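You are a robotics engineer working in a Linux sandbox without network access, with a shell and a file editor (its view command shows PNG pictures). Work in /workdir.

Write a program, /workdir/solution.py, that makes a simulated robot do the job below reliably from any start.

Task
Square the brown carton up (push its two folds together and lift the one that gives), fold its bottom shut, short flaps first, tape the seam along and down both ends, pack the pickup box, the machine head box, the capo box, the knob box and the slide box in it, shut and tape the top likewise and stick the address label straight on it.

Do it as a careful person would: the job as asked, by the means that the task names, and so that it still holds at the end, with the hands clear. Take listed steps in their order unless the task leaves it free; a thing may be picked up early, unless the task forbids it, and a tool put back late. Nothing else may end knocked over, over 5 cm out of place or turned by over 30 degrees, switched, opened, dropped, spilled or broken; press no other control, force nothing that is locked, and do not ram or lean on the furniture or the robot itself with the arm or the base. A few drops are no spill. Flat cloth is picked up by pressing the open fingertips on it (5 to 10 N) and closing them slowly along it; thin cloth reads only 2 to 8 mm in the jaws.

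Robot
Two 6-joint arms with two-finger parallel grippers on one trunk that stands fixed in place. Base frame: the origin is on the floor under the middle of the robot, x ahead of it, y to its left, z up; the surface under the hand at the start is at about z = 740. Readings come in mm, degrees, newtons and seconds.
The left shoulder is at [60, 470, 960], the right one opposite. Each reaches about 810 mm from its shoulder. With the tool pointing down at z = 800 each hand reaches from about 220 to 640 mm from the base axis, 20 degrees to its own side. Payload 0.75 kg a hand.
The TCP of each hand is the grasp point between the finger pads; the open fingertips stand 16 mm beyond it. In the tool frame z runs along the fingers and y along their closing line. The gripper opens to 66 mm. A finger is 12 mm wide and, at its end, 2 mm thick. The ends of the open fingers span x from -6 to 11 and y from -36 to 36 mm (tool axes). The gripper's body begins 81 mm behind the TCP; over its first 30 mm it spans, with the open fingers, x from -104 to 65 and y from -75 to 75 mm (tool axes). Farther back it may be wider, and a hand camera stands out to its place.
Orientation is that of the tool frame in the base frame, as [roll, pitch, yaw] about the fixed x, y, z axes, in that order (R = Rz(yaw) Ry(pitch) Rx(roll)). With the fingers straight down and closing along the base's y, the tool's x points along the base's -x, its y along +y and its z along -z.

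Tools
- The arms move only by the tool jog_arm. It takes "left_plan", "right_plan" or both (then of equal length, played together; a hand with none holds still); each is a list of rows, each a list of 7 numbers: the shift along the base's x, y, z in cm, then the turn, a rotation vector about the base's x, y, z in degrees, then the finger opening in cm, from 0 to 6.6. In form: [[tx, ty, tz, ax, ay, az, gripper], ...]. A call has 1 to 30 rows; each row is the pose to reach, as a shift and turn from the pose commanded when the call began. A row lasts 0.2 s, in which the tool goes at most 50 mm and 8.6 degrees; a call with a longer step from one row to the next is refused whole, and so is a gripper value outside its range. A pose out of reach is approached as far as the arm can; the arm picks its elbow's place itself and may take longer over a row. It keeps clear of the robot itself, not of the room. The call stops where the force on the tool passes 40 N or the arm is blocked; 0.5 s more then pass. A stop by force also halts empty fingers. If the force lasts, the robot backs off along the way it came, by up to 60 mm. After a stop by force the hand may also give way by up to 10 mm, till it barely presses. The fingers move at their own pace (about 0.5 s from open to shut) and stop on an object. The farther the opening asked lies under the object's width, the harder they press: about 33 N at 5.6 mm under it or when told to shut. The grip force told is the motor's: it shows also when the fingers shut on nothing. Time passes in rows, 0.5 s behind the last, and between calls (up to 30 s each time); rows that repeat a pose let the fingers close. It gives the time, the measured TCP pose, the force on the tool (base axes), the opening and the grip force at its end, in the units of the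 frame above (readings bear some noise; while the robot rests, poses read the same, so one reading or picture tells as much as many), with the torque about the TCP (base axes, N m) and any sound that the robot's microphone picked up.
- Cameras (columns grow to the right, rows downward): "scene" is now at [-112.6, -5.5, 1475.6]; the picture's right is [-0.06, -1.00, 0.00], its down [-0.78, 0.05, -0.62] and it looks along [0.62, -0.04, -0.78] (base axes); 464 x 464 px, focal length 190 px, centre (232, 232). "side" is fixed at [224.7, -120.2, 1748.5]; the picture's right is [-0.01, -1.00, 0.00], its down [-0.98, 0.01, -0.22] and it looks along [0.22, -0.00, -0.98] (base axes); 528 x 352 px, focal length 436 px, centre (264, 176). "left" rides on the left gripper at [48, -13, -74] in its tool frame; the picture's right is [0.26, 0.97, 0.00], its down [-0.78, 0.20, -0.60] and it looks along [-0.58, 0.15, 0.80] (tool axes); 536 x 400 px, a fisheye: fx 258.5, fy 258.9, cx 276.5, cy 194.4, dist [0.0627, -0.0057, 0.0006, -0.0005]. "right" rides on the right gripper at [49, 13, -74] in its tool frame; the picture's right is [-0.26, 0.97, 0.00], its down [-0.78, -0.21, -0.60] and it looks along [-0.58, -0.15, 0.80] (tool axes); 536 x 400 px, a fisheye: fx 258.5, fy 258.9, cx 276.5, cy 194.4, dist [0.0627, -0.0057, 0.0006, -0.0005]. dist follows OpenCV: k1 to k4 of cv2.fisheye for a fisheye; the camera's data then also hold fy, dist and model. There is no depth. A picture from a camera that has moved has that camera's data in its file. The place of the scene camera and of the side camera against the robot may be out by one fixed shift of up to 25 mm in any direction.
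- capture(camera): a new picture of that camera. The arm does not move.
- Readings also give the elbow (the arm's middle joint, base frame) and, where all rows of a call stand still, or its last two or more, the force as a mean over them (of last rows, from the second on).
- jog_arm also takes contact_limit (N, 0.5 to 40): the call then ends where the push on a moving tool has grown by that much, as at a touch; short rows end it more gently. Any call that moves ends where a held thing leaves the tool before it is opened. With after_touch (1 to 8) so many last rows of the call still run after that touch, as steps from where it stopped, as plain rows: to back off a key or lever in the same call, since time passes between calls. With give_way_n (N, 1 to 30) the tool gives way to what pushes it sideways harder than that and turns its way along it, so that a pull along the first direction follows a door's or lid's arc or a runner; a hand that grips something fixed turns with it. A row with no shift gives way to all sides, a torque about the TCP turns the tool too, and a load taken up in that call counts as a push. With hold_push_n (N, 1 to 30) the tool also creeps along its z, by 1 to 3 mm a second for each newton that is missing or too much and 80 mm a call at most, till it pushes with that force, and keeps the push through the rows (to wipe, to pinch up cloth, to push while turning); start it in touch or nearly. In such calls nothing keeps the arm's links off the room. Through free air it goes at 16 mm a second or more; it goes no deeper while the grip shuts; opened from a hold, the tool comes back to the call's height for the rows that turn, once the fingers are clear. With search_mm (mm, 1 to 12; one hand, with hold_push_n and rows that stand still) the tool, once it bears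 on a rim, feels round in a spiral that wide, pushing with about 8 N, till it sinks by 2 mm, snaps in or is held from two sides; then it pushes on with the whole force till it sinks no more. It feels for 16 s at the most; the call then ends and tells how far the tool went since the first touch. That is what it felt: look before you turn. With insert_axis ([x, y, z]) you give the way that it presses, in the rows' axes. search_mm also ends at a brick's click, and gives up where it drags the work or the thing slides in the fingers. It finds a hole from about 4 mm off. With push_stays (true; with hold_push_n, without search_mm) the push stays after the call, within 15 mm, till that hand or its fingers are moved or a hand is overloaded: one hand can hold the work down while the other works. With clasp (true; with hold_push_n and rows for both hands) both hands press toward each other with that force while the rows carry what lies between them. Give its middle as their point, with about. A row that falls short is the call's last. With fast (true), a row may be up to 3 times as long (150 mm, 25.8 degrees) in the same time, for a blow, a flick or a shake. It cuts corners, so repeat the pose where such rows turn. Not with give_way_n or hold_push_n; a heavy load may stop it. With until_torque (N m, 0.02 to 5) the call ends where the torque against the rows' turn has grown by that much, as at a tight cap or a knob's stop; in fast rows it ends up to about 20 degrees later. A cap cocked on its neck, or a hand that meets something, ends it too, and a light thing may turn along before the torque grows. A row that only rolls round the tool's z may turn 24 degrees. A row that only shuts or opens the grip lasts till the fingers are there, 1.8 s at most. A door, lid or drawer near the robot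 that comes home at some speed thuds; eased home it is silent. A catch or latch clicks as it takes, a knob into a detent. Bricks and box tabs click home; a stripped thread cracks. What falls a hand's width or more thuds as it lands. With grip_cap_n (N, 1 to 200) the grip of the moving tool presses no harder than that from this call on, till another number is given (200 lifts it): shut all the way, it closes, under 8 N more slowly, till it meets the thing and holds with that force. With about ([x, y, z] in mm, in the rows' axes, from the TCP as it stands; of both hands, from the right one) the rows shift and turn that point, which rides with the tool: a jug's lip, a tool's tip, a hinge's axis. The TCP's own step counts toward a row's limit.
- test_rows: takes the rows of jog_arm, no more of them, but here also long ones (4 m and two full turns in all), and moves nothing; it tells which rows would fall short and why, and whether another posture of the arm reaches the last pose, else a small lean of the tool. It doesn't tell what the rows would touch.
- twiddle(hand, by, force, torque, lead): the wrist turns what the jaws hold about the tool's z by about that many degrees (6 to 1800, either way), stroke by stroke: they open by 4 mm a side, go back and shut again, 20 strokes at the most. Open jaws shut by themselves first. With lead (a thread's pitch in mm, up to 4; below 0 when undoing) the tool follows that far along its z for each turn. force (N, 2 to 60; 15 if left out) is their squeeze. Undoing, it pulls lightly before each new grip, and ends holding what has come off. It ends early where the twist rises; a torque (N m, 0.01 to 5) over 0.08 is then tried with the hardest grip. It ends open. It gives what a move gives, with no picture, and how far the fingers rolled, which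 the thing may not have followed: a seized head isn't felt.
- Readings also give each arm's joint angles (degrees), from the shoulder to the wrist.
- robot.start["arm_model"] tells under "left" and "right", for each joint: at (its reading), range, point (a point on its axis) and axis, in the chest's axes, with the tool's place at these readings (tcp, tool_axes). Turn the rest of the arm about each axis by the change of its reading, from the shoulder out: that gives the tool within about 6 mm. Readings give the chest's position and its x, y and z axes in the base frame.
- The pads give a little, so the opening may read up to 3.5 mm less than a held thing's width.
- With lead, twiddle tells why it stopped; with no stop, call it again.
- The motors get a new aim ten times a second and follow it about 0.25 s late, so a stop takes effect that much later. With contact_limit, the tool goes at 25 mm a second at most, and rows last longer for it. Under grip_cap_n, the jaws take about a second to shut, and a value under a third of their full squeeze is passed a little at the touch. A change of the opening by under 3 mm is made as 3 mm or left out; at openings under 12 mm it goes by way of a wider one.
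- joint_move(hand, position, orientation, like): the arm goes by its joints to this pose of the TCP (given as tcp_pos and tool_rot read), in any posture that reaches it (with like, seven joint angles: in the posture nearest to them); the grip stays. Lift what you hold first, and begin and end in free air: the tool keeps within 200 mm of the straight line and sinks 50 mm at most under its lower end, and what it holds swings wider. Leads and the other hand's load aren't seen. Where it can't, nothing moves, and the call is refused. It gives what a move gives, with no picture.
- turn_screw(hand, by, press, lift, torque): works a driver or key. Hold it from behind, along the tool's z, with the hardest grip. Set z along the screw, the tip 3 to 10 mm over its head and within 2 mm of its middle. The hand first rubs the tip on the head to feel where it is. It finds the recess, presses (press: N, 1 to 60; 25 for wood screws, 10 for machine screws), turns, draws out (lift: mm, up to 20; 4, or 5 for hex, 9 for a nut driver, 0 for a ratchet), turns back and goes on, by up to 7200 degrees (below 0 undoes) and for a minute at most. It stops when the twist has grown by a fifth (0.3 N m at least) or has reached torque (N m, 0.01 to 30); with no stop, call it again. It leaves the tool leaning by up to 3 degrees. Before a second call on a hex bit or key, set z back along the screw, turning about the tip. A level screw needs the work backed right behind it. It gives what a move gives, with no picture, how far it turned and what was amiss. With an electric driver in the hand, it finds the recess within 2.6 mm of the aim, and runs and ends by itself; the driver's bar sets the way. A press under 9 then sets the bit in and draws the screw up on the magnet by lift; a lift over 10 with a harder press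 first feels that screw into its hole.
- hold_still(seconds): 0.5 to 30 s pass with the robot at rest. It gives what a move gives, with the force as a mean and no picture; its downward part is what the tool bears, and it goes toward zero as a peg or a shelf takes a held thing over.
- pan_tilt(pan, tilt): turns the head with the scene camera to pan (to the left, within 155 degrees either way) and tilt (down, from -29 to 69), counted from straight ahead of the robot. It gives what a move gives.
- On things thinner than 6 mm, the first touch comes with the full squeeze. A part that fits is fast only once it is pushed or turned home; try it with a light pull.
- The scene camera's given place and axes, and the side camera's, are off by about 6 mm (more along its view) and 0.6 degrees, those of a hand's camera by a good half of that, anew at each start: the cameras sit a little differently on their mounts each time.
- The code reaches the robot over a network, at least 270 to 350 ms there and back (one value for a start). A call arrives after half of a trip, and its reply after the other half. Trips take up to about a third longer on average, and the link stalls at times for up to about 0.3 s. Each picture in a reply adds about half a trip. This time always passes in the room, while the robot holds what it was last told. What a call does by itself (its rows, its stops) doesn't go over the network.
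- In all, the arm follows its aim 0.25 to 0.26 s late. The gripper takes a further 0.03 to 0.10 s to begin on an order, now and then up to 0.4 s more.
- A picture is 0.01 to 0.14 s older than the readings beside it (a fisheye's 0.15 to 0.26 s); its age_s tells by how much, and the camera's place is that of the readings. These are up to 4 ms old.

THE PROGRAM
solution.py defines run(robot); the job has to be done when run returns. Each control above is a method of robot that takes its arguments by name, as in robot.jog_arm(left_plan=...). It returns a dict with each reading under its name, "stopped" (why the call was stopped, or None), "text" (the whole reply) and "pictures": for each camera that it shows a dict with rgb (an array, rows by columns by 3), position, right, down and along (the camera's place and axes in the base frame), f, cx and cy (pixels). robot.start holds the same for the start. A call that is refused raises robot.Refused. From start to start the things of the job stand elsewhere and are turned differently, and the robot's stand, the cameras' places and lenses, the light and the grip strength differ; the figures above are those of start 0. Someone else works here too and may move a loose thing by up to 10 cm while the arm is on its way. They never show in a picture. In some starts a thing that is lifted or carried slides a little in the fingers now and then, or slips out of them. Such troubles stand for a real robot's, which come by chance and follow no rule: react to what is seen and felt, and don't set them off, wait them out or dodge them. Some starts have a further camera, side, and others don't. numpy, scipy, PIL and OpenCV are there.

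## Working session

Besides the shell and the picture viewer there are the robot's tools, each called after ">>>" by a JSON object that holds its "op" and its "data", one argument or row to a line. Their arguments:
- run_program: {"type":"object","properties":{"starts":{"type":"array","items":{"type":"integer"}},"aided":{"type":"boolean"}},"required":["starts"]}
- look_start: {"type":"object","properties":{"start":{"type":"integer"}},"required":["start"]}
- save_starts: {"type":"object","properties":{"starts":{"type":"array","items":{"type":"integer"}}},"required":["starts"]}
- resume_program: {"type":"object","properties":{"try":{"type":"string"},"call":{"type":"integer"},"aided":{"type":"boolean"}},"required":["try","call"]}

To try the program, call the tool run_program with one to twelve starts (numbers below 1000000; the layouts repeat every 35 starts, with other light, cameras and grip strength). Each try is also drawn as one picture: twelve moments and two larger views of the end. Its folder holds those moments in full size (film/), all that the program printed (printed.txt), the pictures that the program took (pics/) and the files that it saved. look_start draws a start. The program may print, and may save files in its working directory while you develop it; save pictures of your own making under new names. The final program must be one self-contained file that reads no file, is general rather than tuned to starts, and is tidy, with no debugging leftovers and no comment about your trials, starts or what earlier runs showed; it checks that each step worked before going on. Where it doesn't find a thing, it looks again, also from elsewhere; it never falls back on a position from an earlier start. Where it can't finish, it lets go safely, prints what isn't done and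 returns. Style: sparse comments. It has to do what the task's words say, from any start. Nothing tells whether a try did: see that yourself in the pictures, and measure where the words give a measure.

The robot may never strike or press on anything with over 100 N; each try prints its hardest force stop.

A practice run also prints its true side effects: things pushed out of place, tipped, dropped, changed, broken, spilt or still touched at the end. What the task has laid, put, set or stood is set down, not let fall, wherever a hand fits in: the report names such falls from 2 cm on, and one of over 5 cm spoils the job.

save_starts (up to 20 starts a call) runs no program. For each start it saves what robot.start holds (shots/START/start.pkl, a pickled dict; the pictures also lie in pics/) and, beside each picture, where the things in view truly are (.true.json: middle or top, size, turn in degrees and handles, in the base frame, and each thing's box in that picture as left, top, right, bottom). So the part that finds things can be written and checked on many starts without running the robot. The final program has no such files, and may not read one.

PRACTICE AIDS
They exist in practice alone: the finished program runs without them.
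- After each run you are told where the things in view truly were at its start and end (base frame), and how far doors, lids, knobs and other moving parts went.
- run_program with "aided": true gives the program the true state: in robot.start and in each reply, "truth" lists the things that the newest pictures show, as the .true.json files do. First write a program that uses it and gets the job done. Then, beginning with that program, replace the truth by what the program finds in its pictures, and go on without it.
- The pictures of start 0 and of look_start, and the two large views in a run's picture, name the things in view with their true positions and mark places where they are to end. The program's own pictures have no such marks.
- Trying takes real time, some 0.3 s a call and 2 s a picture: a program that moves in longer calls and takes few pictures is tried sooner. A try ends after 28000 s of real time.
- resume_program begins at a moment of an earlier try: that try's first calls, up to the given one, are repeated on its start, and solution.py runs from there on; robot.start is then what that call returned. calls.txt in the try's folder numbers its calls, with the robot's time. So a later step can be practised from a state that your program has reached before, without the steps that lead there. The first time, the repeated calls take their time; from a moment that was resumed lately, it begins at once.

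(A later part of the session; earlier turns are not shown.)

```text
truly, at the start (base frame, mm): brown carton middle [462.0, -90.0, 742.0], turned -89.0 degrees; pickup box middle [345.0, 211.0, 759.0], turned 19.0 degrees; brown carton inside top [418.0, -91.0, 823.0], turned -89.0 degrees; machine head box middle [479.0, 215.0, 756.0], turned 9.0 degrees; capo box middle [389.0, 91.0, 753.0], turned -53.0 degrees; knob box middle [513.0, 127.0, 754.0], turned -131.0 degrees; slide box middle [600.0, 93.0, 756.0], turned -94.0 degrees; address label middle [627.0, 212.0, 815.0], turned -79.0 degrees; brown carton front bottom flap middle [371.0, -93.0, 742.0], turned to 0.0 degrees (shut 90.0, open 0.0); brown carton left bottom flap middle [374.0, -52.0, 748.0], turned to 0.0 degrees (shut 90.0, open 0.0); brown carton back bottom flap middle [375.0, -252.0, 751.0], turned to 0.0 degrees (shut 90.0, open 0.0); brown carton left wall middle [461.0, -50.0, 748.0], turned to 2.0 degrees (shut 90.0, open 0.0); brown carton back wall middle [467.0, -250.0, 751.0], turned to 178.0 degrees (shut 90.0, open 0.0); brown carton front top flap middle [554.0, -88.0, 742.0], turned to 0.0 degrees (shut 90.0, open 0.0); brown carton left top flap middle [549.0, -48.0, 748.0], turned to 0.0 degrees (shut 90.0, open 0.0); brown carton back top flap middle [558.0, -248.0, 751.0], turned to 0.0 degrees (shut 90.0, open 0.0)
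truly, at the end (base frame, mm): brown carton middle [448.0, -122.0, 792.0], turned -54.0 degrees; address label middle [351.0, -197.0, 845.0], turned -144.0 degrees; brown carton left top flap middle [338.0, -106.0, 839.0], turned to 89.9 degrees (shut 90.0, open 0.0); red tape gun middle [465.0, -444.0, 769.0], turned 17.0 degrees; brown carton right top flap middle [430.0, -240.0, 839.0], turned to 89.9 degrees (shut 90.0, open 0.0); brown carton left wall middle [313.0, -74.0, 792.0], turned to 87.6 degrees (shut 90.0, open 0.0); brown carton back top flap middle [353.0, -200.0, 843.0], turned to 90.2 degrees (shut 90.0, open 0.0); brown carton right wall middle [456.0, -272.0, 792.0], turned to 87.6 degrees (shut 90.0, open 0.0); brown carton front top flap middle [416.0, -146.0, 843.0], turned to 90.1 degrees (shut 90.0, open 0.0); brown carton back wall middle [320.0, -224.0, 792.0], turned to 92.4 degrees (shut 90.0, open 0.0); label feeder middle [652.0, 217.0, 777.0], turned -79.0 degrees
truly, parts that move: brown carton front bottom flap turns from 90 (shut) to 0 (open) degrees: 0 at the start, -4 to 90.5 on the way, 90 at the end; brown carton left bottom flap turns from 90 (shut) to 0 (open) degrees: 0 at the start, 0 to 96.4 on the way, 89.7 at the end; brown carton back bottom flap turns from 90 (shut) to 0 (open) degrees: 0 at the start, -5.3 to 90.3 on the way, 90 at the end; brown carton left wall turns from 90 (shut) to 0 (open) degrees: 2 at the start, 2 to 91.9 on the way, 87.6 at the end; brown carton back wall turns from 90 (shut) to 0 (open) degrees: 178 at the start, 88.1 to 178 on the way, 92.4 at the end; brown carton front top flap turns from 90 (shut) to 0 (open) degrees: 0 at the start, -42.3 to 90.3 on the way, 90.1 at the end; brown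 carton left top flap turns from 90 (shut) to 0 (open) degrees: 0 at the start, 0 to 90 on the way, 89.9 at the end; brown carton back top flap turns from 90 (shut) to 0 (open) degrees: 0 at the start, -35.8 to 90.3 on the way, 90.2 at the end
trying again: stopped in row 8 (right hand): the force on the tool passed its limit at 40 N (the readings are from after the stop); the commanded pose is now the measured one
trying again: stopped in row 10 (right hand): the force on the tool passed its limit at 40 N (the readings are from after the stop); the commanded pose is now the measured one
trying again: stopped in row 11 (right hand): the force on the tool passed its limit at 40 N (the readings are from after the stop); the commanded pose is now the measured one
trying again: stopped in row 11 (right hand): the force on the tool passed its limit at 40 N (the readings are from after the stop); the commanded pose is now the measured one

start 139: the program ran to its end; ended at 2618 s after 1399 calls; force stops 1, the hardest at 46 N; side effects: none; picture: runs/118_start139/film.png
truly, at the start (base frame, mm): brown carton middle [360.0, -180.0, 742.0], turned -90.0 degrees; pickup box middle [421.0, 4.0, 759.0], turned 180.0 degrees; brown carton inside top [315.0, -180.0, 823.0], turned -90.0 degrees; machine head box middle [542.0, 6.0, 756.0], turned 168.0 degrees; capo box middle [365.0, 104.0, 753.0], turned -110.0 degrees; knob box middle [364.0, 224.0, 754.0], turned -41.0 degrees; slide box middle [536.0, -112.0, 756.0], turned -180.0 degrees; address label middle [470.0, 120.0, 815.0], turned -90.0 degrees; brown carton left bottom flap middle [273.0, -140.0, 748.0], turned to 0.0 degrees (shut 90.0, open 0.0); brown carton left wall middle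 [360.0, -140.0, 748.0], turned to 2.0 degrees (shut 90.0, open 0.0); brown carton front bottom flap middle [269.0, -180.0, 742.0], turned to 0.0 degrees (shut 90.0, open 0.0); brown carton left top flap middle [447.0, -140.0, 748.0], turned to 0.0 degrees (shut 90.0, open 0.0); brown carton front top flap middle [451.0, -180.0, 742.0], turned to 0.0 degrees (shut 90.0, open 0.0); brown carton back bottom flap middle [269.0, -340.0, 751.0], turned to 0.0 degrees (shut 90.0, open 0.0); brown carton back wall middle [360.0, -340.0, 751.0], turned to 178.0 degrees (shut 90.0, open 0.0); label feeder middle [496.0, 120.0, 777.0], turned -90.0 degrees
truly, at the end (base frame, mm): brown carton middle [453.0, -120.0, 792.0], turned -53.0 degrees; address label middle [358.0, -195.0, 845.0], turned -143.0 degrees; label feeder middle [496.0, 120.0, 777.0], turned -90.0 degrees; red tape gun middle [389.0, -597.0, 769.0], turned 29.0 degrees; brown carton left top flap middle [343.0, -105.0, 839.0], turned to 89.9 degrees (shut 90.0, open 0.0); brown carton right top flap middle [437.0, -237.0, 839.0], turned to 89.9 degrees (shut 90.0, open 0.0); brown carton left wall middle [317.0, -73.0, 792.0], turned to 87.6 degrees (shut 90.0, open 0.0); brown carton back top flap middle [359.0, -198.0, 843.0], turned to 90.2 degrees (shut 90.0, open 0.0); brown carton front top flap middle [421.0, -144.0, 843.0], turned to 90.1 degrees (shut 90.0, open 0.0); brown carton right wall middle [463.0, -269.0, 792.0], turned to 87.6 degrees (shut 90.0, open 0.0); brown carton back wall middle [326.0, -223.0, 792.0], turned to 92.4 degrees (shut 90.0, open 0.0)
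truly, parts that move: brown carton left bottom flap turns from 90 (shut) to 0 (open) degrees: 0 at the start, -0.5 to 95.3 on the way, 89.7 at the end; brown carton left wall turns from 90 (shut) to 0 (open) degrees: 2 at the start, 2 to 92.4 on the way, 87.6 at the end; brown carton front bottom flap turns from 90 (shut) to 0 (open) degrees: 0 at the start, -5 to 90.4 on the way, 90 at the end; brown carton left top flap turns from 90 (shut) to 0 (open) degrees: 0 at the start, 0 to 92.8 on the way, 89.9 at the end; brown carton front top flap turns from 90 (shut) to 0 (open) degrees: 0 at the start, -46.1 to 90.3 on the way, 90.1 at the end; brown carton back bottom flap turns from 90 (shut) to 0 (open) degrees: 0 at the start, -1.8 to 90.3 on the way, 90 at the end; brown carton back wall turns from 90 (shut) to 0 (open) degrees: 178 at the start, 87.6 to 178 on the way, 92.4 at the end; brown carton back top flap turns from 90 (shut) to 0 (open) degrees: 0 at the start, -37.5 to 90.5 on the way, 90.2 at the end
trying again: the carton has fallen flat
trying again: the right arm can't work at [ 267. -538.  837.]
trying again: out of reach
trying again: out of reach
trying again: out of reach
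trying again: out of reach
trying again: the right arm can't work at [ 264. -549.  837.]
trying again: the right arm can't work at [ 327. -390.  939.]

start 140: the program ran to its end; ended at 1961 s after 1053 calls; force stops 0; side effects: none; picture: runs/118_start140/film.png
truly, at the start (base frame, mm): brown carton middle [449.0, -266.0, 742.0], turned -75.0 degrees; pickup box middle [291.0, 147.0, 759.0], turned 78.0 degrees; brown carton inside top [406.0, -277.0, 823.0], turned -75.0 degrees; machine head box middle [401.0, 160.0, 756.0], turned -11.0 degrees; capo box middle [385.0, 18.0, 753.0], turned -90.0 degrees; knob box middle [373.0, -95.0, 754.0], turned 180.0 degrees; slide box middle [606.0, -84.0, 756.0], turned -89.0 degrees; address label middle [538.0, 56.0, 815.0], turned -60.0 degrees; brown carton left bottom flap middle [354.0, -249.0, 748.0], turned to 0.0 degrees (shut 90.0, open 0.0); brown carton front bottom flap middle [361.0, -289.0, 742.0], turned to 0.0 degrees (shut 90.0, open 0.0); brown carton left wall middle [439.0, -227.0, 748.0], turned to 2.0 degrees (shut 90.0, open 0.0); brown carton left top flap middle [523.0, -205.0, 748.0], turned to 0.0 degrees (shut 90.0, open 0.0); brown carton back bottom flap middle [401.0, -443.0, 751.0], turned to 0.0 degrees (shut 90.0, open 0.0); brown carton front top flap middle [537.0, -243.0, 742.0], turned to 0.0 degrees (shut 90.0, open 0.0); brown carton back wall middle [489.0, -420.0, 751.0], turned to 178.0 degrees (shut 90.0, open 0.0); brown carton back top flap middle [578.0, -397.0, 751.0], turned to 0.0 degrees (shut 90.0, open 0.0)
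truly, at the end (base frame, mm): brown carton middle [453.0, -113.0, 792.0], turned -52.0 degrees; address label middle [358.0, -193.0, 845.0], turned -142.0 degrees; brown carton left top flap middle [342.0, -100.0, 839.0], turned to 89.9 degrees (shut 90.0, open 0.0); brown carton left wall middle [316.0, -69.0, 792.0], turned to 87.6 degrees (shut 90.0, open 0.0); brown carton right top flap middle [439.0, -230.0, 839.0], turned to 89.9 degrees (shut 90.0, open 0.0); label feeder middle [560.0, 69.0, 777.0], turned -60.0 degrees; brown carton front top flap middle [421.0, -138.0, 843.0], turned to 90.1 degrees (shut 90.0, open 0.0); brown carton back top flap middle [360.0, -193.0, 843.0], turned to 90.2 degrees (shut 90.0, open 0.0); brown carton right wall middle [465.0, -262.0, 792.0], turned to 87.6 degrees (shut 90.0, open 0.0); red tape gun middle [476.0, -656.0, 769.0], turned 7.0 degrees; brown carton back wall middle [328.0, -218.0, 792.0], turned to 92.4 degrees (shut 90.0, open 0.0)
truly, parts that move: brown carton left bottom flap turns from 90 (shut) to 0 (open) degrees: 0 at the start, 0 to 92.1 on the way, 89.7 at the end; brown carton front bottom flap turns from 90 (shut) to 0 (open) degrees: 0 at the start, -3 to 90.4 on the way, 90 at the end; brown carton left wall turns from 90 (shut) to 0 (open) degrees: 2 at the start, 2 to 91.7 on the way, 87.6 at the end; brown carton left top flap turns from 90 (shut) to 0 (open) degrees: 0 at the start, 0 to 90 on the way, 89.9 at the end; brown carton back bottom flap turns from 90 (shut) to 0 (open) degrees: 0 at the start, -1.6 to 90.3 on the way, 90 at the end; brown carton front top flap turns from 90 (shut) to 0 (open) degrees: 0 at the start, -40.1 to 90.3 on the way, 90.1 at the end; brown carton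 back wall turns from 90 (shut) to 0 (open) degrees: 178 at the start, 88.3 to 178 on the way, 92.4 at the end; brown carton back top flap turns from 90 (shut) to 0 (open) degrees: 0 at the start, -37.4 to 90.3 on the way, 90.2 at the end

start 141: the program ran to its end; ended at 2166 s after 1172 calls; force stops 0; side effects: none; picture: runs/118_start141/film.png
truly, at the start (base frame, mm): brown carton middle [438.0, -217.0, 742.0], turned -67.0 degrees; pickup box middle [350.0, 136.0, 759.0], turned -89.0 degrees; brown carton inside top [397.0, -234.0, 823.0], turned -67.0 degrees; machine head box middle [455.0, 163.0, 756.0], turned -52.0 degrees; capo box middle [606.0, -79.0, 753.0], turned 22.0 degrees; knob box middle [485.0, 35.0, 754.0], turned 28.0 degrees; slide box middle [379.0, -15.0, 756.0], turned -25.0 degrees; address label middle [604.0, 77.0, 815.0], turned -61.0 degrees; brown carton left bottom flap middle [342.0, -214.0, 748.0], turned to 0.0 degrees (shut 90.0, open 0.0); brown carton front bottom flap middle [354.0, -252.0, 742.0], turned to 0.0 degrees (shut 90.0, open 0.0); brown carton left wall middle [423.0, -180.0, 748.0], turned to 2.0 degrees (shut 90.0, open 0.0); brown carton left top flap middle [504.0, -146.0, 748.0], turned to 0.0 degrees (shut 90.0, open 0.0); brown carton front top flap middle [523.0, -182.0, 742.0], turned to 0.0 degrees (shut 90.0, open 0.0); brown carton back bottom flap middle [415.0, -400.0, 751.0], turned to 0.0 degrees (shut 90.0, open 0.0); brown carton back wall middle [500.0, -365.0, 751.0], turned to 178.0 degrees (shut 90.0, open 0.0); brown carton back top flap middle [584.0, -330.0, 751.0], turned to 0.0 degrees (shut 90.0, open 0.0)
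truly, at the end (base frame, mm): brown carton middle [447.0, -135.0, 792.0], turned -55.0 degrees; address label middle [346.0, -213.0, 845.0], turned -145.0 degrees; brown carton right top flap middle [427.0, -252.0, 839.0], turned to 89.9 degrees (shut 90.0, open 0.0); brown carton left top flap middle [337.0, -118.0, 839.0], turned to 89.9 degrees (shut 90.0, open 0.0); brown carton left wall middle [312.0, -85.0, 792.0], turned to 87.6 degrees (shut 90.0, open 0.0); brown carton back top flap middle [350.0, -211.0, 843.0], turned to 90.2 degrees (shut 90.0, open 0.0); brown carton right wall middle [452.0, -285.0, 792.0], turned to 87.6 degrees (shut 90.0, open 0.0); brown carton front top flap middle [414.0, -159.0, 843.0], turned to 90.1 degrees (shut 90.0, open 0.0); brown carton back wall middle [317.0, -234.0, 792.0], turned to 92.4 degrees (shut 90.0, open 0.0); label feeder middle [627.0, 89.0, 777.0], turned -61.0 degrees; red tape gun middle [565.0, -583.0, 769.0], turned -3.0 degrees
truly, parts that move: brown carton left bottom flap turns from 90 (shut) to 0 (open) degrees: 0 at the start, 0 to 91.6 on the way, 89.7 at the end; brown carton front bottom flap turns from 90 (shut) to 0 (open) degrees: 0 at the start, -3.9 to 90.3 on the way, 90 at the end; brown carton left wall turns from 90 (shut) to 0 (open) degrees: 2 at the start, 2 to 90.9 on the way, 87.6 at the end; brown carton left top flap turns from 90 (shut) to 0 (open) degrees: 0 at the start, 0 to 92.2 on the way, 89.9 at the end; brown carton front top flap turns from 90 (shut) to 0 (open) degrees: 0 at the start, -38.8 to 90.3 on the way, 90.1 at the end; brown carton back bottom flap turns from 90 (shut) to 0 (open) degrees: 0 at the start, -2 to 90.3 on the way, 90 at the end; brown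 carton back wall turns from 90 (shut) to 0 (open) degrees: 178 at the start, 89.1 to 178 on the way, 92.4 at the end; brown carton back top flap turns from 90 (shut) to 0 (open) degrees: 0 at the start, -34.8 to 90.4 on the way, 90.2 at the end
trying again: stopped in row 5 (left hand): the held thing left the tool; the commanded pose is now the measured one
trying again: the machine head box has slipped out
trying again: stopped in row 5 (left hand): the held thing left the tool; the commanded pose is now the measured one
trying again: the pickup box has slipped out

start 142: the program ran to its end; ended at 2183 s after 1287 calls; force stops 3, the hardest at 41 N; side effects: none; picture: runs/118_start142/film.png
truly, at the start (base frame, mm): brown carton middle [412.0, -52.0, 742.0], turned -85.0 degrees; pickup box middle [314.0, 264.0, 759.0], turned -20.0 degrees; brown carton inside top [368.0, -56.0, 823.0], turned -85.0 degrees; machine head box middle [439.0, 281.0, 756.0], turned 37.0 degrees; capo box middle [366.0, 119.0, 753.0], turned 6.0 degrees; knob box middle [666.0, 139.0, 754.0], turned -137.0 degrees; slide box middle [536.0, 142.0, 756.0], turned -150.0 degrees; address label middle [584.0, 273.0, 815.0], turned -98.0 degrees; brown carton left bottom flap middle [322.0, -19.0, 748.0], turned to 0.0 degrees (shut 90.0, open 0.0); brown carton front bottom flap middle [321.0, -60.0, 742.0], turned to 0.0 degrees (shut 90.0, open 0.0); brown carton left wall middle [409.0, -12.0, 748.0], turned to 2.0 degrees (shut 90.0, open 0.0); brown carton back bottom flap middle [334.0, -219.0, 751.0], turned to 0.0 degrees (shut 90.0, open 0.0); brown carton back wall middle [425.0, -212.0, 751.0], turned to 178.0 degrees (shut 90.0, open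 0.0); brown carton left top flap middle [496.0, -5.0, 748.0], turned to 0.0 degrees (shut 90.0, open 0.0); brown carton front top flap middle [503.0, -45.0, 742.0], turned to 0.0 degrees (shut 90.0, open 0.0); label feeder middle [609.0, 269.0, 777.0], turned -98.0 degrees
truly, at the end (base frame, mm): brown carton middle [441.0, -127.0, 792.0], turned -53.0 degrees; address label middle [348.0, -201.0, 845.0], turned -142.0 degrees; red tape gun middle [411.0, -441.0, 769.0], turned 19.0 degrees; brown carton left top flap middle [330.0, -113.0, 839.0], turned to 89.8 degrees (shut 90.0, open 0.0); brown carton right top flap middle [425.0, -245.0, 839.0], turned to 89.8 degrees (shut 90.0, open 0.0); brown carton left wall middle [304.0, -81.0, 792.0], turned to 87.6 degrees (shut 90.0, open 0.0); brown carton back top flap middle [346.0, -206.0, 843.0], turned to 90.1 degrees (shut 90.0, open 0.0); brown carton right wall middle [450.0, -276.0, 792.0], turned to 87.6 degrees (shut 90.0, open 0.0); brown carton front top flap middle [408.0, -151.0, 843.0], turned to 90.1 degrees (shut 90.0, open 0.0); brown carton back wall middle [314.0, -230.0, 792.0], turned to 92.4 degrees (shut 90.0, open 0.0); label feeder middle [609.0, 269.0, 777.0], turned -98.0 degrees
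truly, parts that move: brown carton left bottom flap turns from 90 (shut) to 0 (open) degrees: 0 at the start, 0 to 96.5 on the way, 89.7 at the end; brown carton front bottom flap turns from 90 (shut) to 0 (open) degrees: 0 at the start, -3.3 to 90.5 on the way, 90 at the end; brown carton left wall turns from 90 (shut) to 0 (open) degrees: 2 at the start, 2 to 91.5 on the way, 87.6 at the end; brown carton back bottom flap turns from 90 (shut) to 0 (open) degrees: 0 at the start, -5.5 to 90.3 on the way, 90 at the end; brown carton back wall turns from 90 (shut) to 0 (open) degrees: 178 at the start, 88.5 to 178 on the way, 92.4 at the end; brown carton left top flap turns from 90 (shut) to 0 (open) degrees: 0 at the start, 0 to 90 on the way, 89.8 at the end; brown carton front top flap turns from 90 (shut) to 0 (open) degrees: 0 at the start, -41.9 to 90.3 on the way, 90.1 at the end; brown carton back top flap turns from 90 (shut) to 0 (open) degrees: 0 at the start, -40.3 to 90.3 on the way, 90.1 at the end
trying again: stopped in row 9 (right hand): the force on the tool passed its limit at 41 N (the readings are from after the stop); the commanded pose is now the measured one
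trying again: the right arm can't work at [ 362. -319.  837.]
trying again: stopped in row 9 (right hand): the force on the tool passed its limit at 40 N (the readings are from after the stop); the commanded pose is now the measured one
trying again: stopped in row 11 (right hand): the force on the tool passed its limit at 40 N (the readings are from after the stop); the commanded pose is now the measured one

start 143: the program ran to its end; ended at 2161 s after 1165 calls; force stops 0; side effects: none; picture: runs/118_start143/film.png
truly, at the start (base frame, mm): pickup box middle [332.0, 25.0, 759.0], turned -36.0 degrees; brown carton inside top [384.0, -295.0, 823.0], turned -90.0 degrees; machine head box middle [425.0, 101.0, 756.0], turned 89.0 degrees; capo box middle [350.0, -109.0, 753.0], turned -120.0 degrees; knob box middle [346.0, 160.0, 754.0], turned 94.0 degrees; slide box middle [463.0, -110.0, 756.0], turned 166.0 degrees; address label middle [527.0, 24.0, 815.0], turned -93.0 degrees; brown carton left bottom flap middle [340.0, -256.0, 748.0], turned to 0.0 degrees (shut 90.0, open 0.0); brown carton front bottom flap middle [337.0, -296.0, 742.0], turned to 0.0 degrees (shut 90.0, open 0.0); brown carton left wall middle [428.0, -255.0, 748.0], turned to 2.0 degrees (shut 90.0, open 0.0); brown carton left top flap middle [515.0, -254.0, 748.0], turned to 0.0 degrees (shut 90.0, open 0.0); brown carton front top flap middle [519.0, -294.0, 742.0], turned to 0.0 degrees (shut 90.0, open 0.0); brown carton back bottom flap middle [338.0, -456.0, 751.0], turned to 0.0 degrees (shut 90.0, open 0.0); brown carton back wall middle [429.0, -455.0, 751.0], turned to 178.0 degrees (shut 90.0, open 0.0); brown carton back top flap middle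 [521.0, -454.0, 751.0], turned to 0.0 degrees (shut 90.0, open 0.0); label feeder middle [553.0, 22.0, 777.0], turned -93.0 degrees
truly, at the end (base frame, mm): brown carton middle [450.0, -108.0, 792.0], turned -52.0 degrees; address label middle [354.0, -191.0, 845.0], turned -140.0 degrees; brown carton left top flap middle [338.0, -94.0, 839.0], turned to 89.9 degrees (shut 90.0, open 0.0); brown carton left wall middle [312.0, -63.0, 792.0], turned to 88.0 degrees (shut 90.0, open 0.0); brown carton right top flap middle [435.0, -225.0, 839.0], turned to 89.9 degrees (shut 90.0, open 0.0); brown carton front top flap middle [418.0, -132.0, 843.0], turned to 90.1 degrees (shut 90.0, open 0.0); brown carton back top flap middle [356.0, -187.0, 843.0], turned to 90.2 degrees (shut 90.0, open 0.0); label feeder middle [553.0, 22.0, 777.0], turned -93.0 degrees; brown carton right wall middle [461.0, -256.0, 792.0], turned to 88.0 degrees (shut 90.0, open 0.0); brown carton back wall middle [324.0, -212.0, 792.0], turned to 92.0 degrees (shut 90.0, open 0.0); red tape gun middle [527.0, -686.0, 769.0], turned 26.0 degrees
truly, parts that move: brown carton left bottom flap turns from 90 (shut) to 0 (open) degrees: 0 at the start, 0 to 93.4 on the way, 89.7 at the end; brown carton front bottom flap turns from 90 (shut) to 0 (open) degrees: 0 at the start, -3.4 to 90.3 on the way, 90 at the end; brown carton left wall turns from 90 (shut) to 0 (open) degrees: 2 at the start, 2 to 91.9 on the way, 88 at the end; brown carton left top flap turns from 90 (shut) to 0 (open) degrees: 0 at the start, 0 to 93.5 on the way, 89.9 at the end; brown carton front top flap turns from 90 (shut) to 0 (open) degrees: 0 at the start, -34.7 to 90.3 on the way, 90.1 at the end; brown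 carton back bottom flap turns from 90 (shut) to 0 (open) degrees: 0 at the start, -2 to 90.3 on the way, 90 at the end; brown carton back wall turns from 90 (shut) to 0 (open) degrees: 178 at the start, 88.1 to 178 on the way, 92 at the end; brown carton back top flap turns from 90 (shut) to 0 (open) degrees: 0 at the start, -47.8 to 90.4 on the way, 90.2 at the end
trying again: stopped in row 10 (left hand): the held thing left the tool; the commanded pose is now the measured one
trying again: the slide box has slipped out
```

```bash
cd /workdir && ls runs | tail -15 && cat runs/118_start133/log.txt | /tmp/f 170 | tail -60
```

```text
115_start131
116_start130
117_start121
118_start132
118_start133
118_start134
118_start135
118_start136
118_start137
118_start138
118_start139
118_start140
118_start141
118_start142
118_start143
down #834 r e[1.4 1. 0.7] F[-1.7 -0.1 5.2] w31 | C[437, -133, 792] yaw-54 tilt90 bbf=90 btf=-15.6 fbf=90 ftf=-17.4 lbf=89.7 rbf=89.7 
CHECKPOINT 10 836
===== 10 fold the top shut t 1551.3 call 836
 see carton #841 182/17 [ 376. -185.1 842.6] -54 S skew 93(87.6) flaps [ -0. 0. -15. -18.]([0.0, -0.0, -15.6, -17.4])
begin fold_short left 2.3 [3] 6 [ 68.7 18.9 94.7 -19.1 32.7 114.3]
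begin fold_short right 1.6 [0] 2 [26.3 24.4 75. 2.8 81.2 -7. ]
short flaps #848 l e[ 3.3 0.5 13.4] F[-16.2 2.4 14.3] w66 r e[4.9 0.6 2. ] F[ 3.8 -0.4 6.5] w66 | C[438, -135, 792] yaw-53 tilt90 btf=-15.6 fbf=90 ftf=-17.4 lbf=89.
wedge #849 l e[2.9 0.5 3. ] F[-4.7 0.3 3.2] w66 r e[7.2 1. 2.3] F[4.2 1.3 4.8] w64 | C[439, -135, 792] yaw-53 tilt90 bbf=90 fbf=90 ftf=-17.4 lbf=89.7 ltf=90.7 lw=87.6
begin fold_short left 1.1 [0] 12 [ 87.6 40.6 65.9 -38.6 42.3 52.6]
 see carton #855 83/10 [ 377. -185.8 842.6] -54 S skew 93(None) flaps [ 90. 89. -15. -16.]([92.1, 99.3, None, -17.4]) err[ 6.3 -4.8] -0.5
begin fold_long left 0.0 [0] 12 [ 87.5 41. 65.1 -38.4 42.8 52.5]
near flap #858 l e[ 4.8 -7.6 19. ] F[-4. -1.3 8.8] w66 r e[ 6.3 0.5 -0.5] F[3.2 1.7 3.8] w64 | C[439, -135, 792] yaw-54 tilt90 btf=90.5 fbf=90 ftf=-17.4 lbf=89.7 ltf=
 see carton #863 124/4 [ 376.8 -186. 842.6] -54 S skew 93(87.6) flaps [ 86. 87. 91. -18.]([90.0, 91.8, 90.3, -17.4]) err[ 6. -6.] -0.3
begin fold_long right 0.3 [0] 5 [36.9 26.8 75.1 20.5 59.8 -2.4]
far flap #866 l e[ 5.5 -7.3 18.9] F[-3.8 0.6 10.9] w66 r e[-1.3 3.3 8.1] F[ 3.4 -3. 14.8] w0 | C[439, -135, 792] yaw-54 tilt90 btf=90.3 fbf=90 ftf=90.3 lbf=89.7 ltf=
 see carton #874 172/13 [ 377.3 -186.3 842.6] -54 S skew 93(87.6) flaps [90. 91. 53. 46.]([88.7, 88.8, 53.0, 45.5]) err[ 6.7 -7.7] -0.2
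CHECKPOINT 11 874
===== 11 tape the top t 1638.0 call 874
 see gun #877 75/2 [ 491. -579.5 769. ] 14 err[3. 1.5 0. ] -0.0 
begin fetch_gun right 9.3 [1] 252 [-36.9 11.4 131.1 89.6 35.3 57.4]
 see gun #882 117/2 [ 491. -579.7 769. ] 14 err[3. 1.3 0. ] -0.1 
 see gun #886 123/2 [ 490. -579.6 769. ] 14 err[2. 1.4 0. ] 0.0 
gun gripped #888 r e[1.1 0.8 1.3] F[-3.4 -1.3 2.1] w22 | C[439, -135, 792] yaw-54 tilt90 bbf=90 btf=53 ftf=45.5 ltf=88.7 lw=87.6 rbf=89.7 rtf=88.8 
hoisted #889 r e[-1. -0.3 -2.7] F[ 1.6 -0.4 -6.5] w22 | C[439, -135, 792] yaw-54 tilt90 btf=53 ftf=45.5 ltf=88.7 lw=87.6 rtf=88.8 
begin start_tape right 5.4 [0] 1 [ -4.8 3.7 95. 44.1 61.2 -46.3]
TEXT 890 heard: thud, thud
STOP stopped in row 13 (right hand): the held thing left the tool; the commanded pose is now the measured one []
TRAVEL MISS right stopped in row 13 (right hand): the held thing left the tool; the commanded pose is now the measured one [-13.8 4.7 79.7 7.5 83.4 75. ] [ -4.8 
MISHAP stopped in row 13 (right hand): the held thing left the tool; the commanded pose is now the measured one
TEXT 891 heard: thud
RESYNC right True [ 2.5 -2.7 -8.5]
 see gun #895 0/112 [ 465.9 -517.9 769. ] 14 
 rests [(6, 1), (8, 4), (7, 16), (13, 0)] [(5, 0), (12, 3), (15, 40), (10, 0)]
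 see gun #902 10/0 [ 372.3 -140.7 765.8] 156 [ 0. -0. -1.]
MISHAP the tape gun isn't to be seen
 see gun #906 0/110 [ 465.9 -517.9 769. ] 14 
 rests [(7, 1), (19, 29), (0, 12), (8, 0)] [(16, 58), (16, 8), (0, 12), (8, 0)]
 see gun #914 7/1 [ 282.6 -117.6 769. ] -52 [0. 0. 1.]
MISHAP the tape gun isn't to be seen
 see gun #918 0/93 [ 465.9 -517.9 769. ] 14 
 rests [(6, 1), (6, 2), (5, 7), (15, 3)] [(6, 1), (14, 7), (20, 19), (12, 2)]
 see gun #926 6/1 [ 304.9 -131. 769. ] 2 [0. 0. 1.]
MISHAP the tape gun isn't to be seen
MISHAP the tape doesn't take
 see gun #929 0/93 [ 465.9 -517.9 769. ] 14 
 rests [(5, 0), (28, 13), (28, 24), (11, 0)] [(5, 0), (43, 11), (28, 29), (15, 0)]
 see gun #938 5/0 [ 301.6 -131. 769. ] -1 [0. 0. 1.]
MISHAP the tape gun isn't to be seen
 see gun #941 0/124 [ 465.9 -517.9 769. ] 14 
 rests [(5, 1), (7, 6), (27, 25), (11, 0)] [(5, 0), (12, 10), (22, 49), (17, 0)]
 see gun #950 17/0 [ 367.4 -143.5 766.5] 149 [ 0.1 -0. -1. ]
MISHAP the tape gun isn't to be seen
 see gun #953 0/123 [ 465.9 -517.9 769. ] 14 
 rests [(8, 1), (3, 9), (5, 13), (13, 2)] [(7, 1), (7, 24), (6, 13), (15, 0)]
 see gun #962 15/0 [ 368.6 -142. 766.5] 153 [ 0.1 -0. -1. ]
MISHAP the tape gun isn't to be seen
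 see gun #965 0/127 [ 465.9 -517.9 769. ] 14 
 rests [(5, 1), (0, 1), (0, 16), (11, 0)] [(6, 2), (8, 19), (0, 16), (10, 0)]
 see gun #974 10/0 [ 368.6 -143. 767.5] 152 [ 0.1 -0. -1. ]
MISHAP the tape gun isn't to be seen
```

```bash
cd /workdir && wc -l dev/*.py | tail -25 && grep -n "def " dev/core.py | head -80
```

```text
   289 dev/plans.py
    47 dev/rp.py
   162 dev/sight.py
    54 dev/stub.py
     4 dev/t1.py
     4 dev/t2.py
    12 dev/t3.py
    12 dev/t4.py
     5 dev/t5.py
    29 dev/t6.py
   101 dev/things.py
    15 dev/tidy.py
    10 dev/v1.py
    48 dev/v2.py
    17 dev/v3.py
    21 dev/v4.py
    14 dev/v5.py
    12 dev/v6.py
    21 dev/v7.py
     6 dev/v8.py
    10 dev/v9.py
     3 dev/x1.py
    18 dev/x2.py
     1 dev/x3.py
  4266 total
27:def V(*a):
35:def unit(v):
40:def sind(a):
44:def cosd(a):
48:def wrap(a, period=360.0):
52:def heading(v):
56:def Rx(a):
61:def Ry(a):
66:def Rz(a):
71:def turn(v):
75:def turn_of(R):
79:def axes(z, x=None, y=None):
86:    def __init__(self, p=(0, 0, 0), R=np.eye(3)):
89:    def __matmul__(self, other):
94:    def __add__(self, shift):
97:    def __sub__(self, shift):
101:    def yaw(self):
104:    def inv(self):
107:    def toward(self, other, t):
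110:    def gap(self, other):
113:    def turned(self, by, about):
118:def place(x, y, z, yaw):
122:def pointing(head, lean, roll=0.0):
127:def tip(point, R):
132:def finger(point, R, side, opening=66.0):
137:def resting(point, R, opening):
154:def clearance(a, b):
158:def finger_balls(tool, opening):
163:def dense(poses, step=25.0, swing=6.0):
171:def dots(points):
176:def gauge(blocks):
180:    def gaps(balls):
189:    def __init__(self):
194:    def gauge(self, ignore=()):
200:    def __init__(self, name, start):
213:    def read(self, reply):
221:    def bear(self, load=0.0, cargo=np.zeros((0, 4))):
226:    def now(self):
230:    def aim(self):
233:    def true(self, q):
236:    def chain(self, q):
247:    def fk(self, q):
250:    def balls(self, q):
258:    def elbow_room(self, balls):
263:    def postures(self, pose):
283:    def ik(self, pose, near):
286:    def lead(self, q, way):
296:    def follow(self, poses, start=None):
309:    def __init__(self, robot):
317:    def other(self, arm):
320:    def take(self, reply):
327:    def resync(self, arm):
332:    def by_joints(self, arm, q):
346:    def play(self, tracks, **options):
384:    def move(self, ways, step=25.0, swing=6.0, **options):
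407:    def rate(self, arm, poses, ignore=(), beside=None, lenient=False):
427:    def route(self, arm, goal, ignore=()):
432:        def free(q):
437:        def legs(a, b):
446:        def passable(a, b):
454:        def through(stops):
475:    def pass_through(self, arm, way, grip, **options):
492:    def travel(self, arm, goal, grip=None, ignore=(), **options):
508:    def choose(self, arm, plans, ignore=(), beside=None, lenient=False):
519:    def begin(self, arm, plans, grip=None, ignore=(), beside=None, **options):
531:    def settle(self, *arms, within=1.5, tries=3):
544:    def fingers(self, arm, grip, **options):
```

```bash
cd /workdir && ls runs/118_start133 | head -30; grep -n -E "^ *(888|889|890|891|892)\b" runs/118_start133/calls.txt | cut -c1-600; sed -n 305,560p dev/core.py
```

```text
calls.txt
ck_1.pkl
ck_10.pkl
ck_11.pkl
ck_2.pkl
ck_3.pkl
ck_4.pkl
ck_5.pkl
ck_6.pkl
ck_7.pkl
ck_8.pkl
ck_9.pkl
film
film.png
log.txt
looks.pkl
pics
printed.txt
solution.py
888:888 1662.0 s jog_arm
889:889 1668.9 s jog_arm
890:890 1673.0 s jog_arm
891:891 1679.3 s jog_arm
892:892 1680.5 s joint_move
        return path


class Rig:
    def __init__(self, robot):
        self.robot = robot
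        self.left, self.right = Arm("left", robot.start), Arm("right", robot.start)
        self.arms = (self.left, self.right)
        self.reply = robot.start
        self.room, self.sounds = Room(), []
        self.dice = np.random.default_rng(0)

    def other(self, arm):
        return self.right if arm is self.left else self.left

    def take(self, reply):
        self.reply = reply
        self.sounds += [line for line in reply["text"].split("\n") if "heard" in line]
        for arm in self.arms:
            arm.read(reply)
        return reply

    def resync(self, arm):
        """After a stop, what the motors are told is known only roughly."""
        arm.q, arm.astray = arm.q_now, True
        arm.sent = arm.fk(arm.q + arm.lead(arm.q, arm.way))

    def by_joints(self, arm, q):
        """A short move in joint space, which also makes the command known again after a stop."""
        arm.trim, way = np.zeros(6), np.clip(arm.way + (q - arm.q) / 0.15, -1, 1)
        pose = arm.fk(q + arm.lead(q, way))
        try:
            self.take(self.robot.joint_move(
                hand=arm.name, position=pose.p.tolist(), like=np.insert(q, 2, 0).tolist(),
                orientation=Rotation.from_matrix(pose.R).as_euler("xyz", degrees=True).tolist()))
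        except self.robot.Refused:
            log('JOINT MOVE refused')
            return False
        arm.q, arm.way, arm.sent, arm.astray = q, way, pose, False
        return True

    def play(self, tracks, **options):
        """Run joint tracks {arm: [(q, grip)]} of one length. Tells why they stopped, if they did."""
        last, steps = {arm: (arm.q, arm.way, arm.sent, arm.grip) for arm in tracks}, []
        for goals in zip(*tracks.values()):
            step = {}
            for arm, (q, grip) in zip(tracks, goals):
                way = np.clip(last[arm][1] + (q - last[arm][0]) / 0.15, -1, 1)
                step[arm] = (q, way, arm.fk(q + arm.lead(q, way)), grip)
            parts = int(max(max(np.divide(last[arm][2].gap(step[arm][2]), (48, 8.3))) for arm in tracks)) + 1
            steps += [{arm: (q, way, last[arm][2].toward(pose, (i + 1) / parts), grip)
                       for arm, (q, way, pose, grip) in step.items()} for i in range(parts)]
            last = step
        for first in range(0, len(steps), 30):
            batch = steps[first:first + 30]
            plans = {arm.name + "_plan": [[*((pose.p - arm.sent.p) / 10).tolist(),
                                           *turn_of(pose.R @ arm.sent.R.T).tolist(), float(grip) / 10]
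                                          for _, _, pose, grip in (step[arm] for step in batch)] for arm in tracks}
            reply = self.take(self.robot.jog_arm(**plans, **options))
            stop = reply["stopped"]
            for arm in tracks:
                arm.q, arm.way, arm.sent, arm.grip = batch[-1][arm]
                if arm.name + " hand out of reach" in reply["text"]:
                    # One row that falls a little short does no harm.
                    arm.astray = True
                    slight = re.search(arm.name + r" hand out of reach.*: row \d+ \(.*short by \d\.", reply["text"])
                    if not slight or arm.now.gap(arm.aim)[0] > 28:
                        stop = stop or "out of reach"
            if stop:
                for arm in self.arms if "force" in stop or "blocked" in stop else tracks:
                    self.resync(arm)
                log('STOP', stop, [l for l in reply['text'].split('\n') if 'reach' in l])
                row = re.search(r"row (\d+).*left the tool", stop)
                if row and not any(arm.load for arm in tracks):
                    rest = steps[first + int(row.group(1)):] or steps[-1:]
                    return self.play({arm: [(step[arm][0], step[arm][3]) for step in rest] for arm in tracks}, **options)
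                return stop
        return None

    def move(self, ways, step=25.0, swing=6.0, **options):
        """Straight moves through way points: {arm: [pose or (pose, grip)]}, the lists of one length."""
        ways = {arm: way if isinstance(way, list) else [way] for arm, way in ways.items()}
        at = {arm: (arm.aim, arm.grip) for arm in ways}
        poses, grips = {arm: [] for arm in ways}, {arm: [] for arm in ways}
        for k in range(len(next(iter(ways.values())))):
            goal = {arm: way[k] if isinstance(way[k], tuple) else (way[k], at[arm][1]) for arm, way in ways.items()}
            count = max(1, *(int(np.ceil(max(np.divide(at[arm][0].gap(goal[arm][0]), (step, swing))) - 1e-6))
                             for arm in ways))
            for arm in ways:
                poses[arm] += [at[arm][0].toward(goal[arm][0], (i + 1) / count) for i in range(count)]
                grips[arm] += [goal[arm][1]] * count
            at = goal
        tracks = {}
        for arm in ways:
            path = arm.follow(poses[arm])
            if path is None:
                raise Mishap(f"the {arm.name} arm can't reach {np.round(poses[arm][-1].p)}")
            tracks[arm] = list(zip(path, grips[arm]))
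        stop = self.play(tracks, **options)
        if stop:
            raise Mishap(stop)

    def rate(self, arm, poses, ignore=(), beside=None, lenient=False):
        """The best way for an arm along poses: (cost, joint path). The cost is infinite where there is none."""
        poses, gap, best = dense(poses), self.room.gauge(ignore), (np.inf, None)
        for first in arm.postures(poses[0]):
            path = arm.follow(poses, first)
            if path is None:
                continue
            Q = np.array(path)
            shapes = [arm.balls(q) for q in path[::2] + path[-1:]]
            balls = np.vstack(shapes)
            free = min(gap(balls).min(), np.inf if beside is None else clearance(balls, beside) + 10,
                       *map(arm.elbow_room, shapes))
            slack = min((Q - Q_LOW).min(), (Q_HIGH - Q).min())
            jerk = np.abs(np.diff(Q, axis=0)).max(initial=0)
            if free > (-12 if lenient else -4) and slack > (1.5 if lenient else 4) and jerk < (32 if lenient else 25):
                cost = (max(0, 20 - free, 26 - 3 * free) + max(0, 15 - slack, 51 - 10 * slack) + max(0, jerk - 10)
                        + max(0, 20 - np.abs(Q[:, 4]).min()) / 2 + np.abs(first - arm.q).max() / 60)
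                best = min(best, (cost, path), key=lambda b: b[0])
        return best

    def route(self, arm, goal, ignore=()):
        """Joint way points to a posture, clear of the room and the other arm."""
        gap, other = self.room.gauge(ignore), self.other(arm)
        beside = np.vstack([other.balls(other.q), finger_balls(other.aim, other.width)])

        def free(q):
            balls = arm.balls(q)
            whole = np.vstack([balls, finger_balls(arm.true(q), arm.width)])
            return min(gap(whole).min(), clearance(whole, beside), arm.elbow_room(balls))

        def legs(a, b):
            # The rolls can't be steered while the wrist is nearly straight.
            if a[4] * b[4] > 0 and (abs(a[3] - b[3]) < 6 or min(abs(a[4]), abs(b[4])) > 18):
                return [[b]]
            bent = lambda q, like: np.r_[q[:4], np.copysign(max(q[4] * np.sign(like[4]), 22), like[4]), q[5]]
            return [[bent(a, like), bent(b, like), b] for like in (a, b)]

        ends = [(q, free(q)) for q in (arm.q, goal)]

        def passable(a, b):
            for t in np.linspace(0, 1, int(np.abs((b - a) * V(1, 1, 1, 0.5, 0.5, 0.3)).max() / 2.5) + 2)[1:]:
                q = a + (b - a) * t
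                need = min(20, *(room - 3 + np.abs(q - end).max() / 2 for end, room in ends))
                if np.any(q < np.minimum(Q_LOW, arm.q)) or np.any(q > np.maximum(Q_HIGH, arm.q)) or free(q) < need:
                    return False
            return True

        def through(stops):
            way = [arm.q]
            for stop in stops:
                leg = next((leg for leg in legs(way[-1], stop) if all(map(passable, way[-1:] + leg, leg))), None)
                if leg is None:
                    return None
                way += leg
            return way[1:]

        raised = lambda q, by: q - V(0, by, 0, 0, 0, 0)
        tries = [[goal]] + [[raised(arm.q, a), raised(goal, b), goal]
                            for a, b in ((12, 12), (0, 25), (25, 0), (25, 25), (40, 40))]
        for k in range(300):
            if k >= len(tries):
                jolt = lambda: self.dice.normal(0, 1, 6) * V(20, 15, 20, 25, 30, 30)
                tries.append([raised(arm.q, 25) + jolt(), raised(goal, 25) + jolt(), goal])
            way = through(tries[k])
            if way:
                return way
        raise Mishap(f"the {arm.name} arm finds no free way")

    def pass_through(self, arm, way, grip, **options):
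        """Go by joint way points. Tells why the arm stopped, if it did."""
        track, at, arm.trim = [], arm.q, np.zeros(6)
        for q in way:
            if q[4] * at[4] < 0:
                stop, track = track and self.play({arm: track}, **options), []
                if stop:
                    return stop
                if self.by_joints(arm, q):
                    at = q
            probe = [arm.fk(at + (q - at) * t) for t in np.linspace(0, 1, 13)]
            steps = np.array([a.gap(b) for a, b in zip(probe, probe[1:])]).max(0) * 12
            count = int(np.ceil(max(steps[0] / 32, steps[1] / 6.5, np.abs(q - at).max() / 9) - 1e-3))
            track += [(at + (q - at) * (i + 1) / count, grip) for i in range(count)]
            at = q
        return self.play({arm: track or [(at, grip)]}, **options) if track or grip != arm.grip else None

    def travel(self, arm, goal, grip=None, ignore=(), **options):
        grip = arm.grip if grip is None else grip
        for _ in range(3):
            stop = self.pass_through(arm, self.route(arm, goal, ignore), grip, **options)
            if np.abs(arm.q_now - goal).max() < 12 and not stop:
                if arm.astray or arm.now.gap(arm.aim)[0] > 10:
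                    log('RESYNC', arm.name, arm.astray, arm.now.p - arm.aim.p)
                    self.by_joints(arm, goal)
                return
            log('TRAVEL MISS', arm.name, stop, arm.q_now, goal)
            if stop and "left the tool" in stop:
                raise Mishap(stop)
            if np.abs(arm.q_now - arm.q).max() > 12:
                self.resync(arm)
        raise Mishap(f"the {arm.name} arm doesn't get where it is sent")

    def choose(self, arm, plans, ignore=(), beside=None, lenient=False):
        """The best of some plans, each a list of legs of poses: (cost, plan, joint path)."""
        best = (np.inf, None, None)
        for k, plan in enumerate(plans):
            cost, path = self.rate(arm, sum(plan, []), ignore, beside, lenient)
            if cost + 0.1 * k < best[0]:
                best = (cost + 0.1 * k, plan, path)
            if best[0] < 2.5 + 0.1 * k:
                break
        return best

    def begin(self, arm, plans, grip=None, ignore=(), beside=None, **options):
        """Go to the start of the best of some plans, and give that plan."""
        other = self.other(arm)
        beside = other.balls(other.q) if beside is None else beside
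        _, plan, path = self.choose(arm, plans, ignore, beside, lenient=True)
        log('begin', __import__('sys')._getframe(1).f_code.co_name, arm.name, round(_, 1), plan and [i for i, p in enumerate(plans) if p is plan], len(plans), path and path[0])
        if plan is None:
            log('WHY', explain(self, arm, plans, ignore, beside))
            raise Awkward(f"the {arm.name} arm can't work at {np.round(plans[0][-1][-1].p)}")
        self.travel(arm, path[0], grip, **options)
        return plan

    def settle(self, *arms, within=1.5, tries=3):
        """Take out what is left between the aim and the reading. For free air only."""
        for _ in range(tries):
            off = [arm for arm in arms if arm.now.gap(arm.aim)[0] > within or arm.now.gap(arm.aim)[1] > 1.0]
            if not off:
                return
            for arm in off:
                miss = arm.q - arm.q_now
                miss[np.abs(miss) < 0.07] = 0
                arm.trim = np.clip(arm.trim + 0.8 * miss, -4, 4)
                arm.way = np.where(miss == 0, arm.way, np.sign(miss))
            self.play({arm: [(arm.q, arm.grip)] for arm in off})

    def fingers(self, arm, grip, **options):
        arm.grip = grip
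        self.take(self.robot.jog_arm(**{arm.name + "_plan": [[0, 0, 0, 0, 0, 0, grip / 10]]}, **options))
        return arm.width
```

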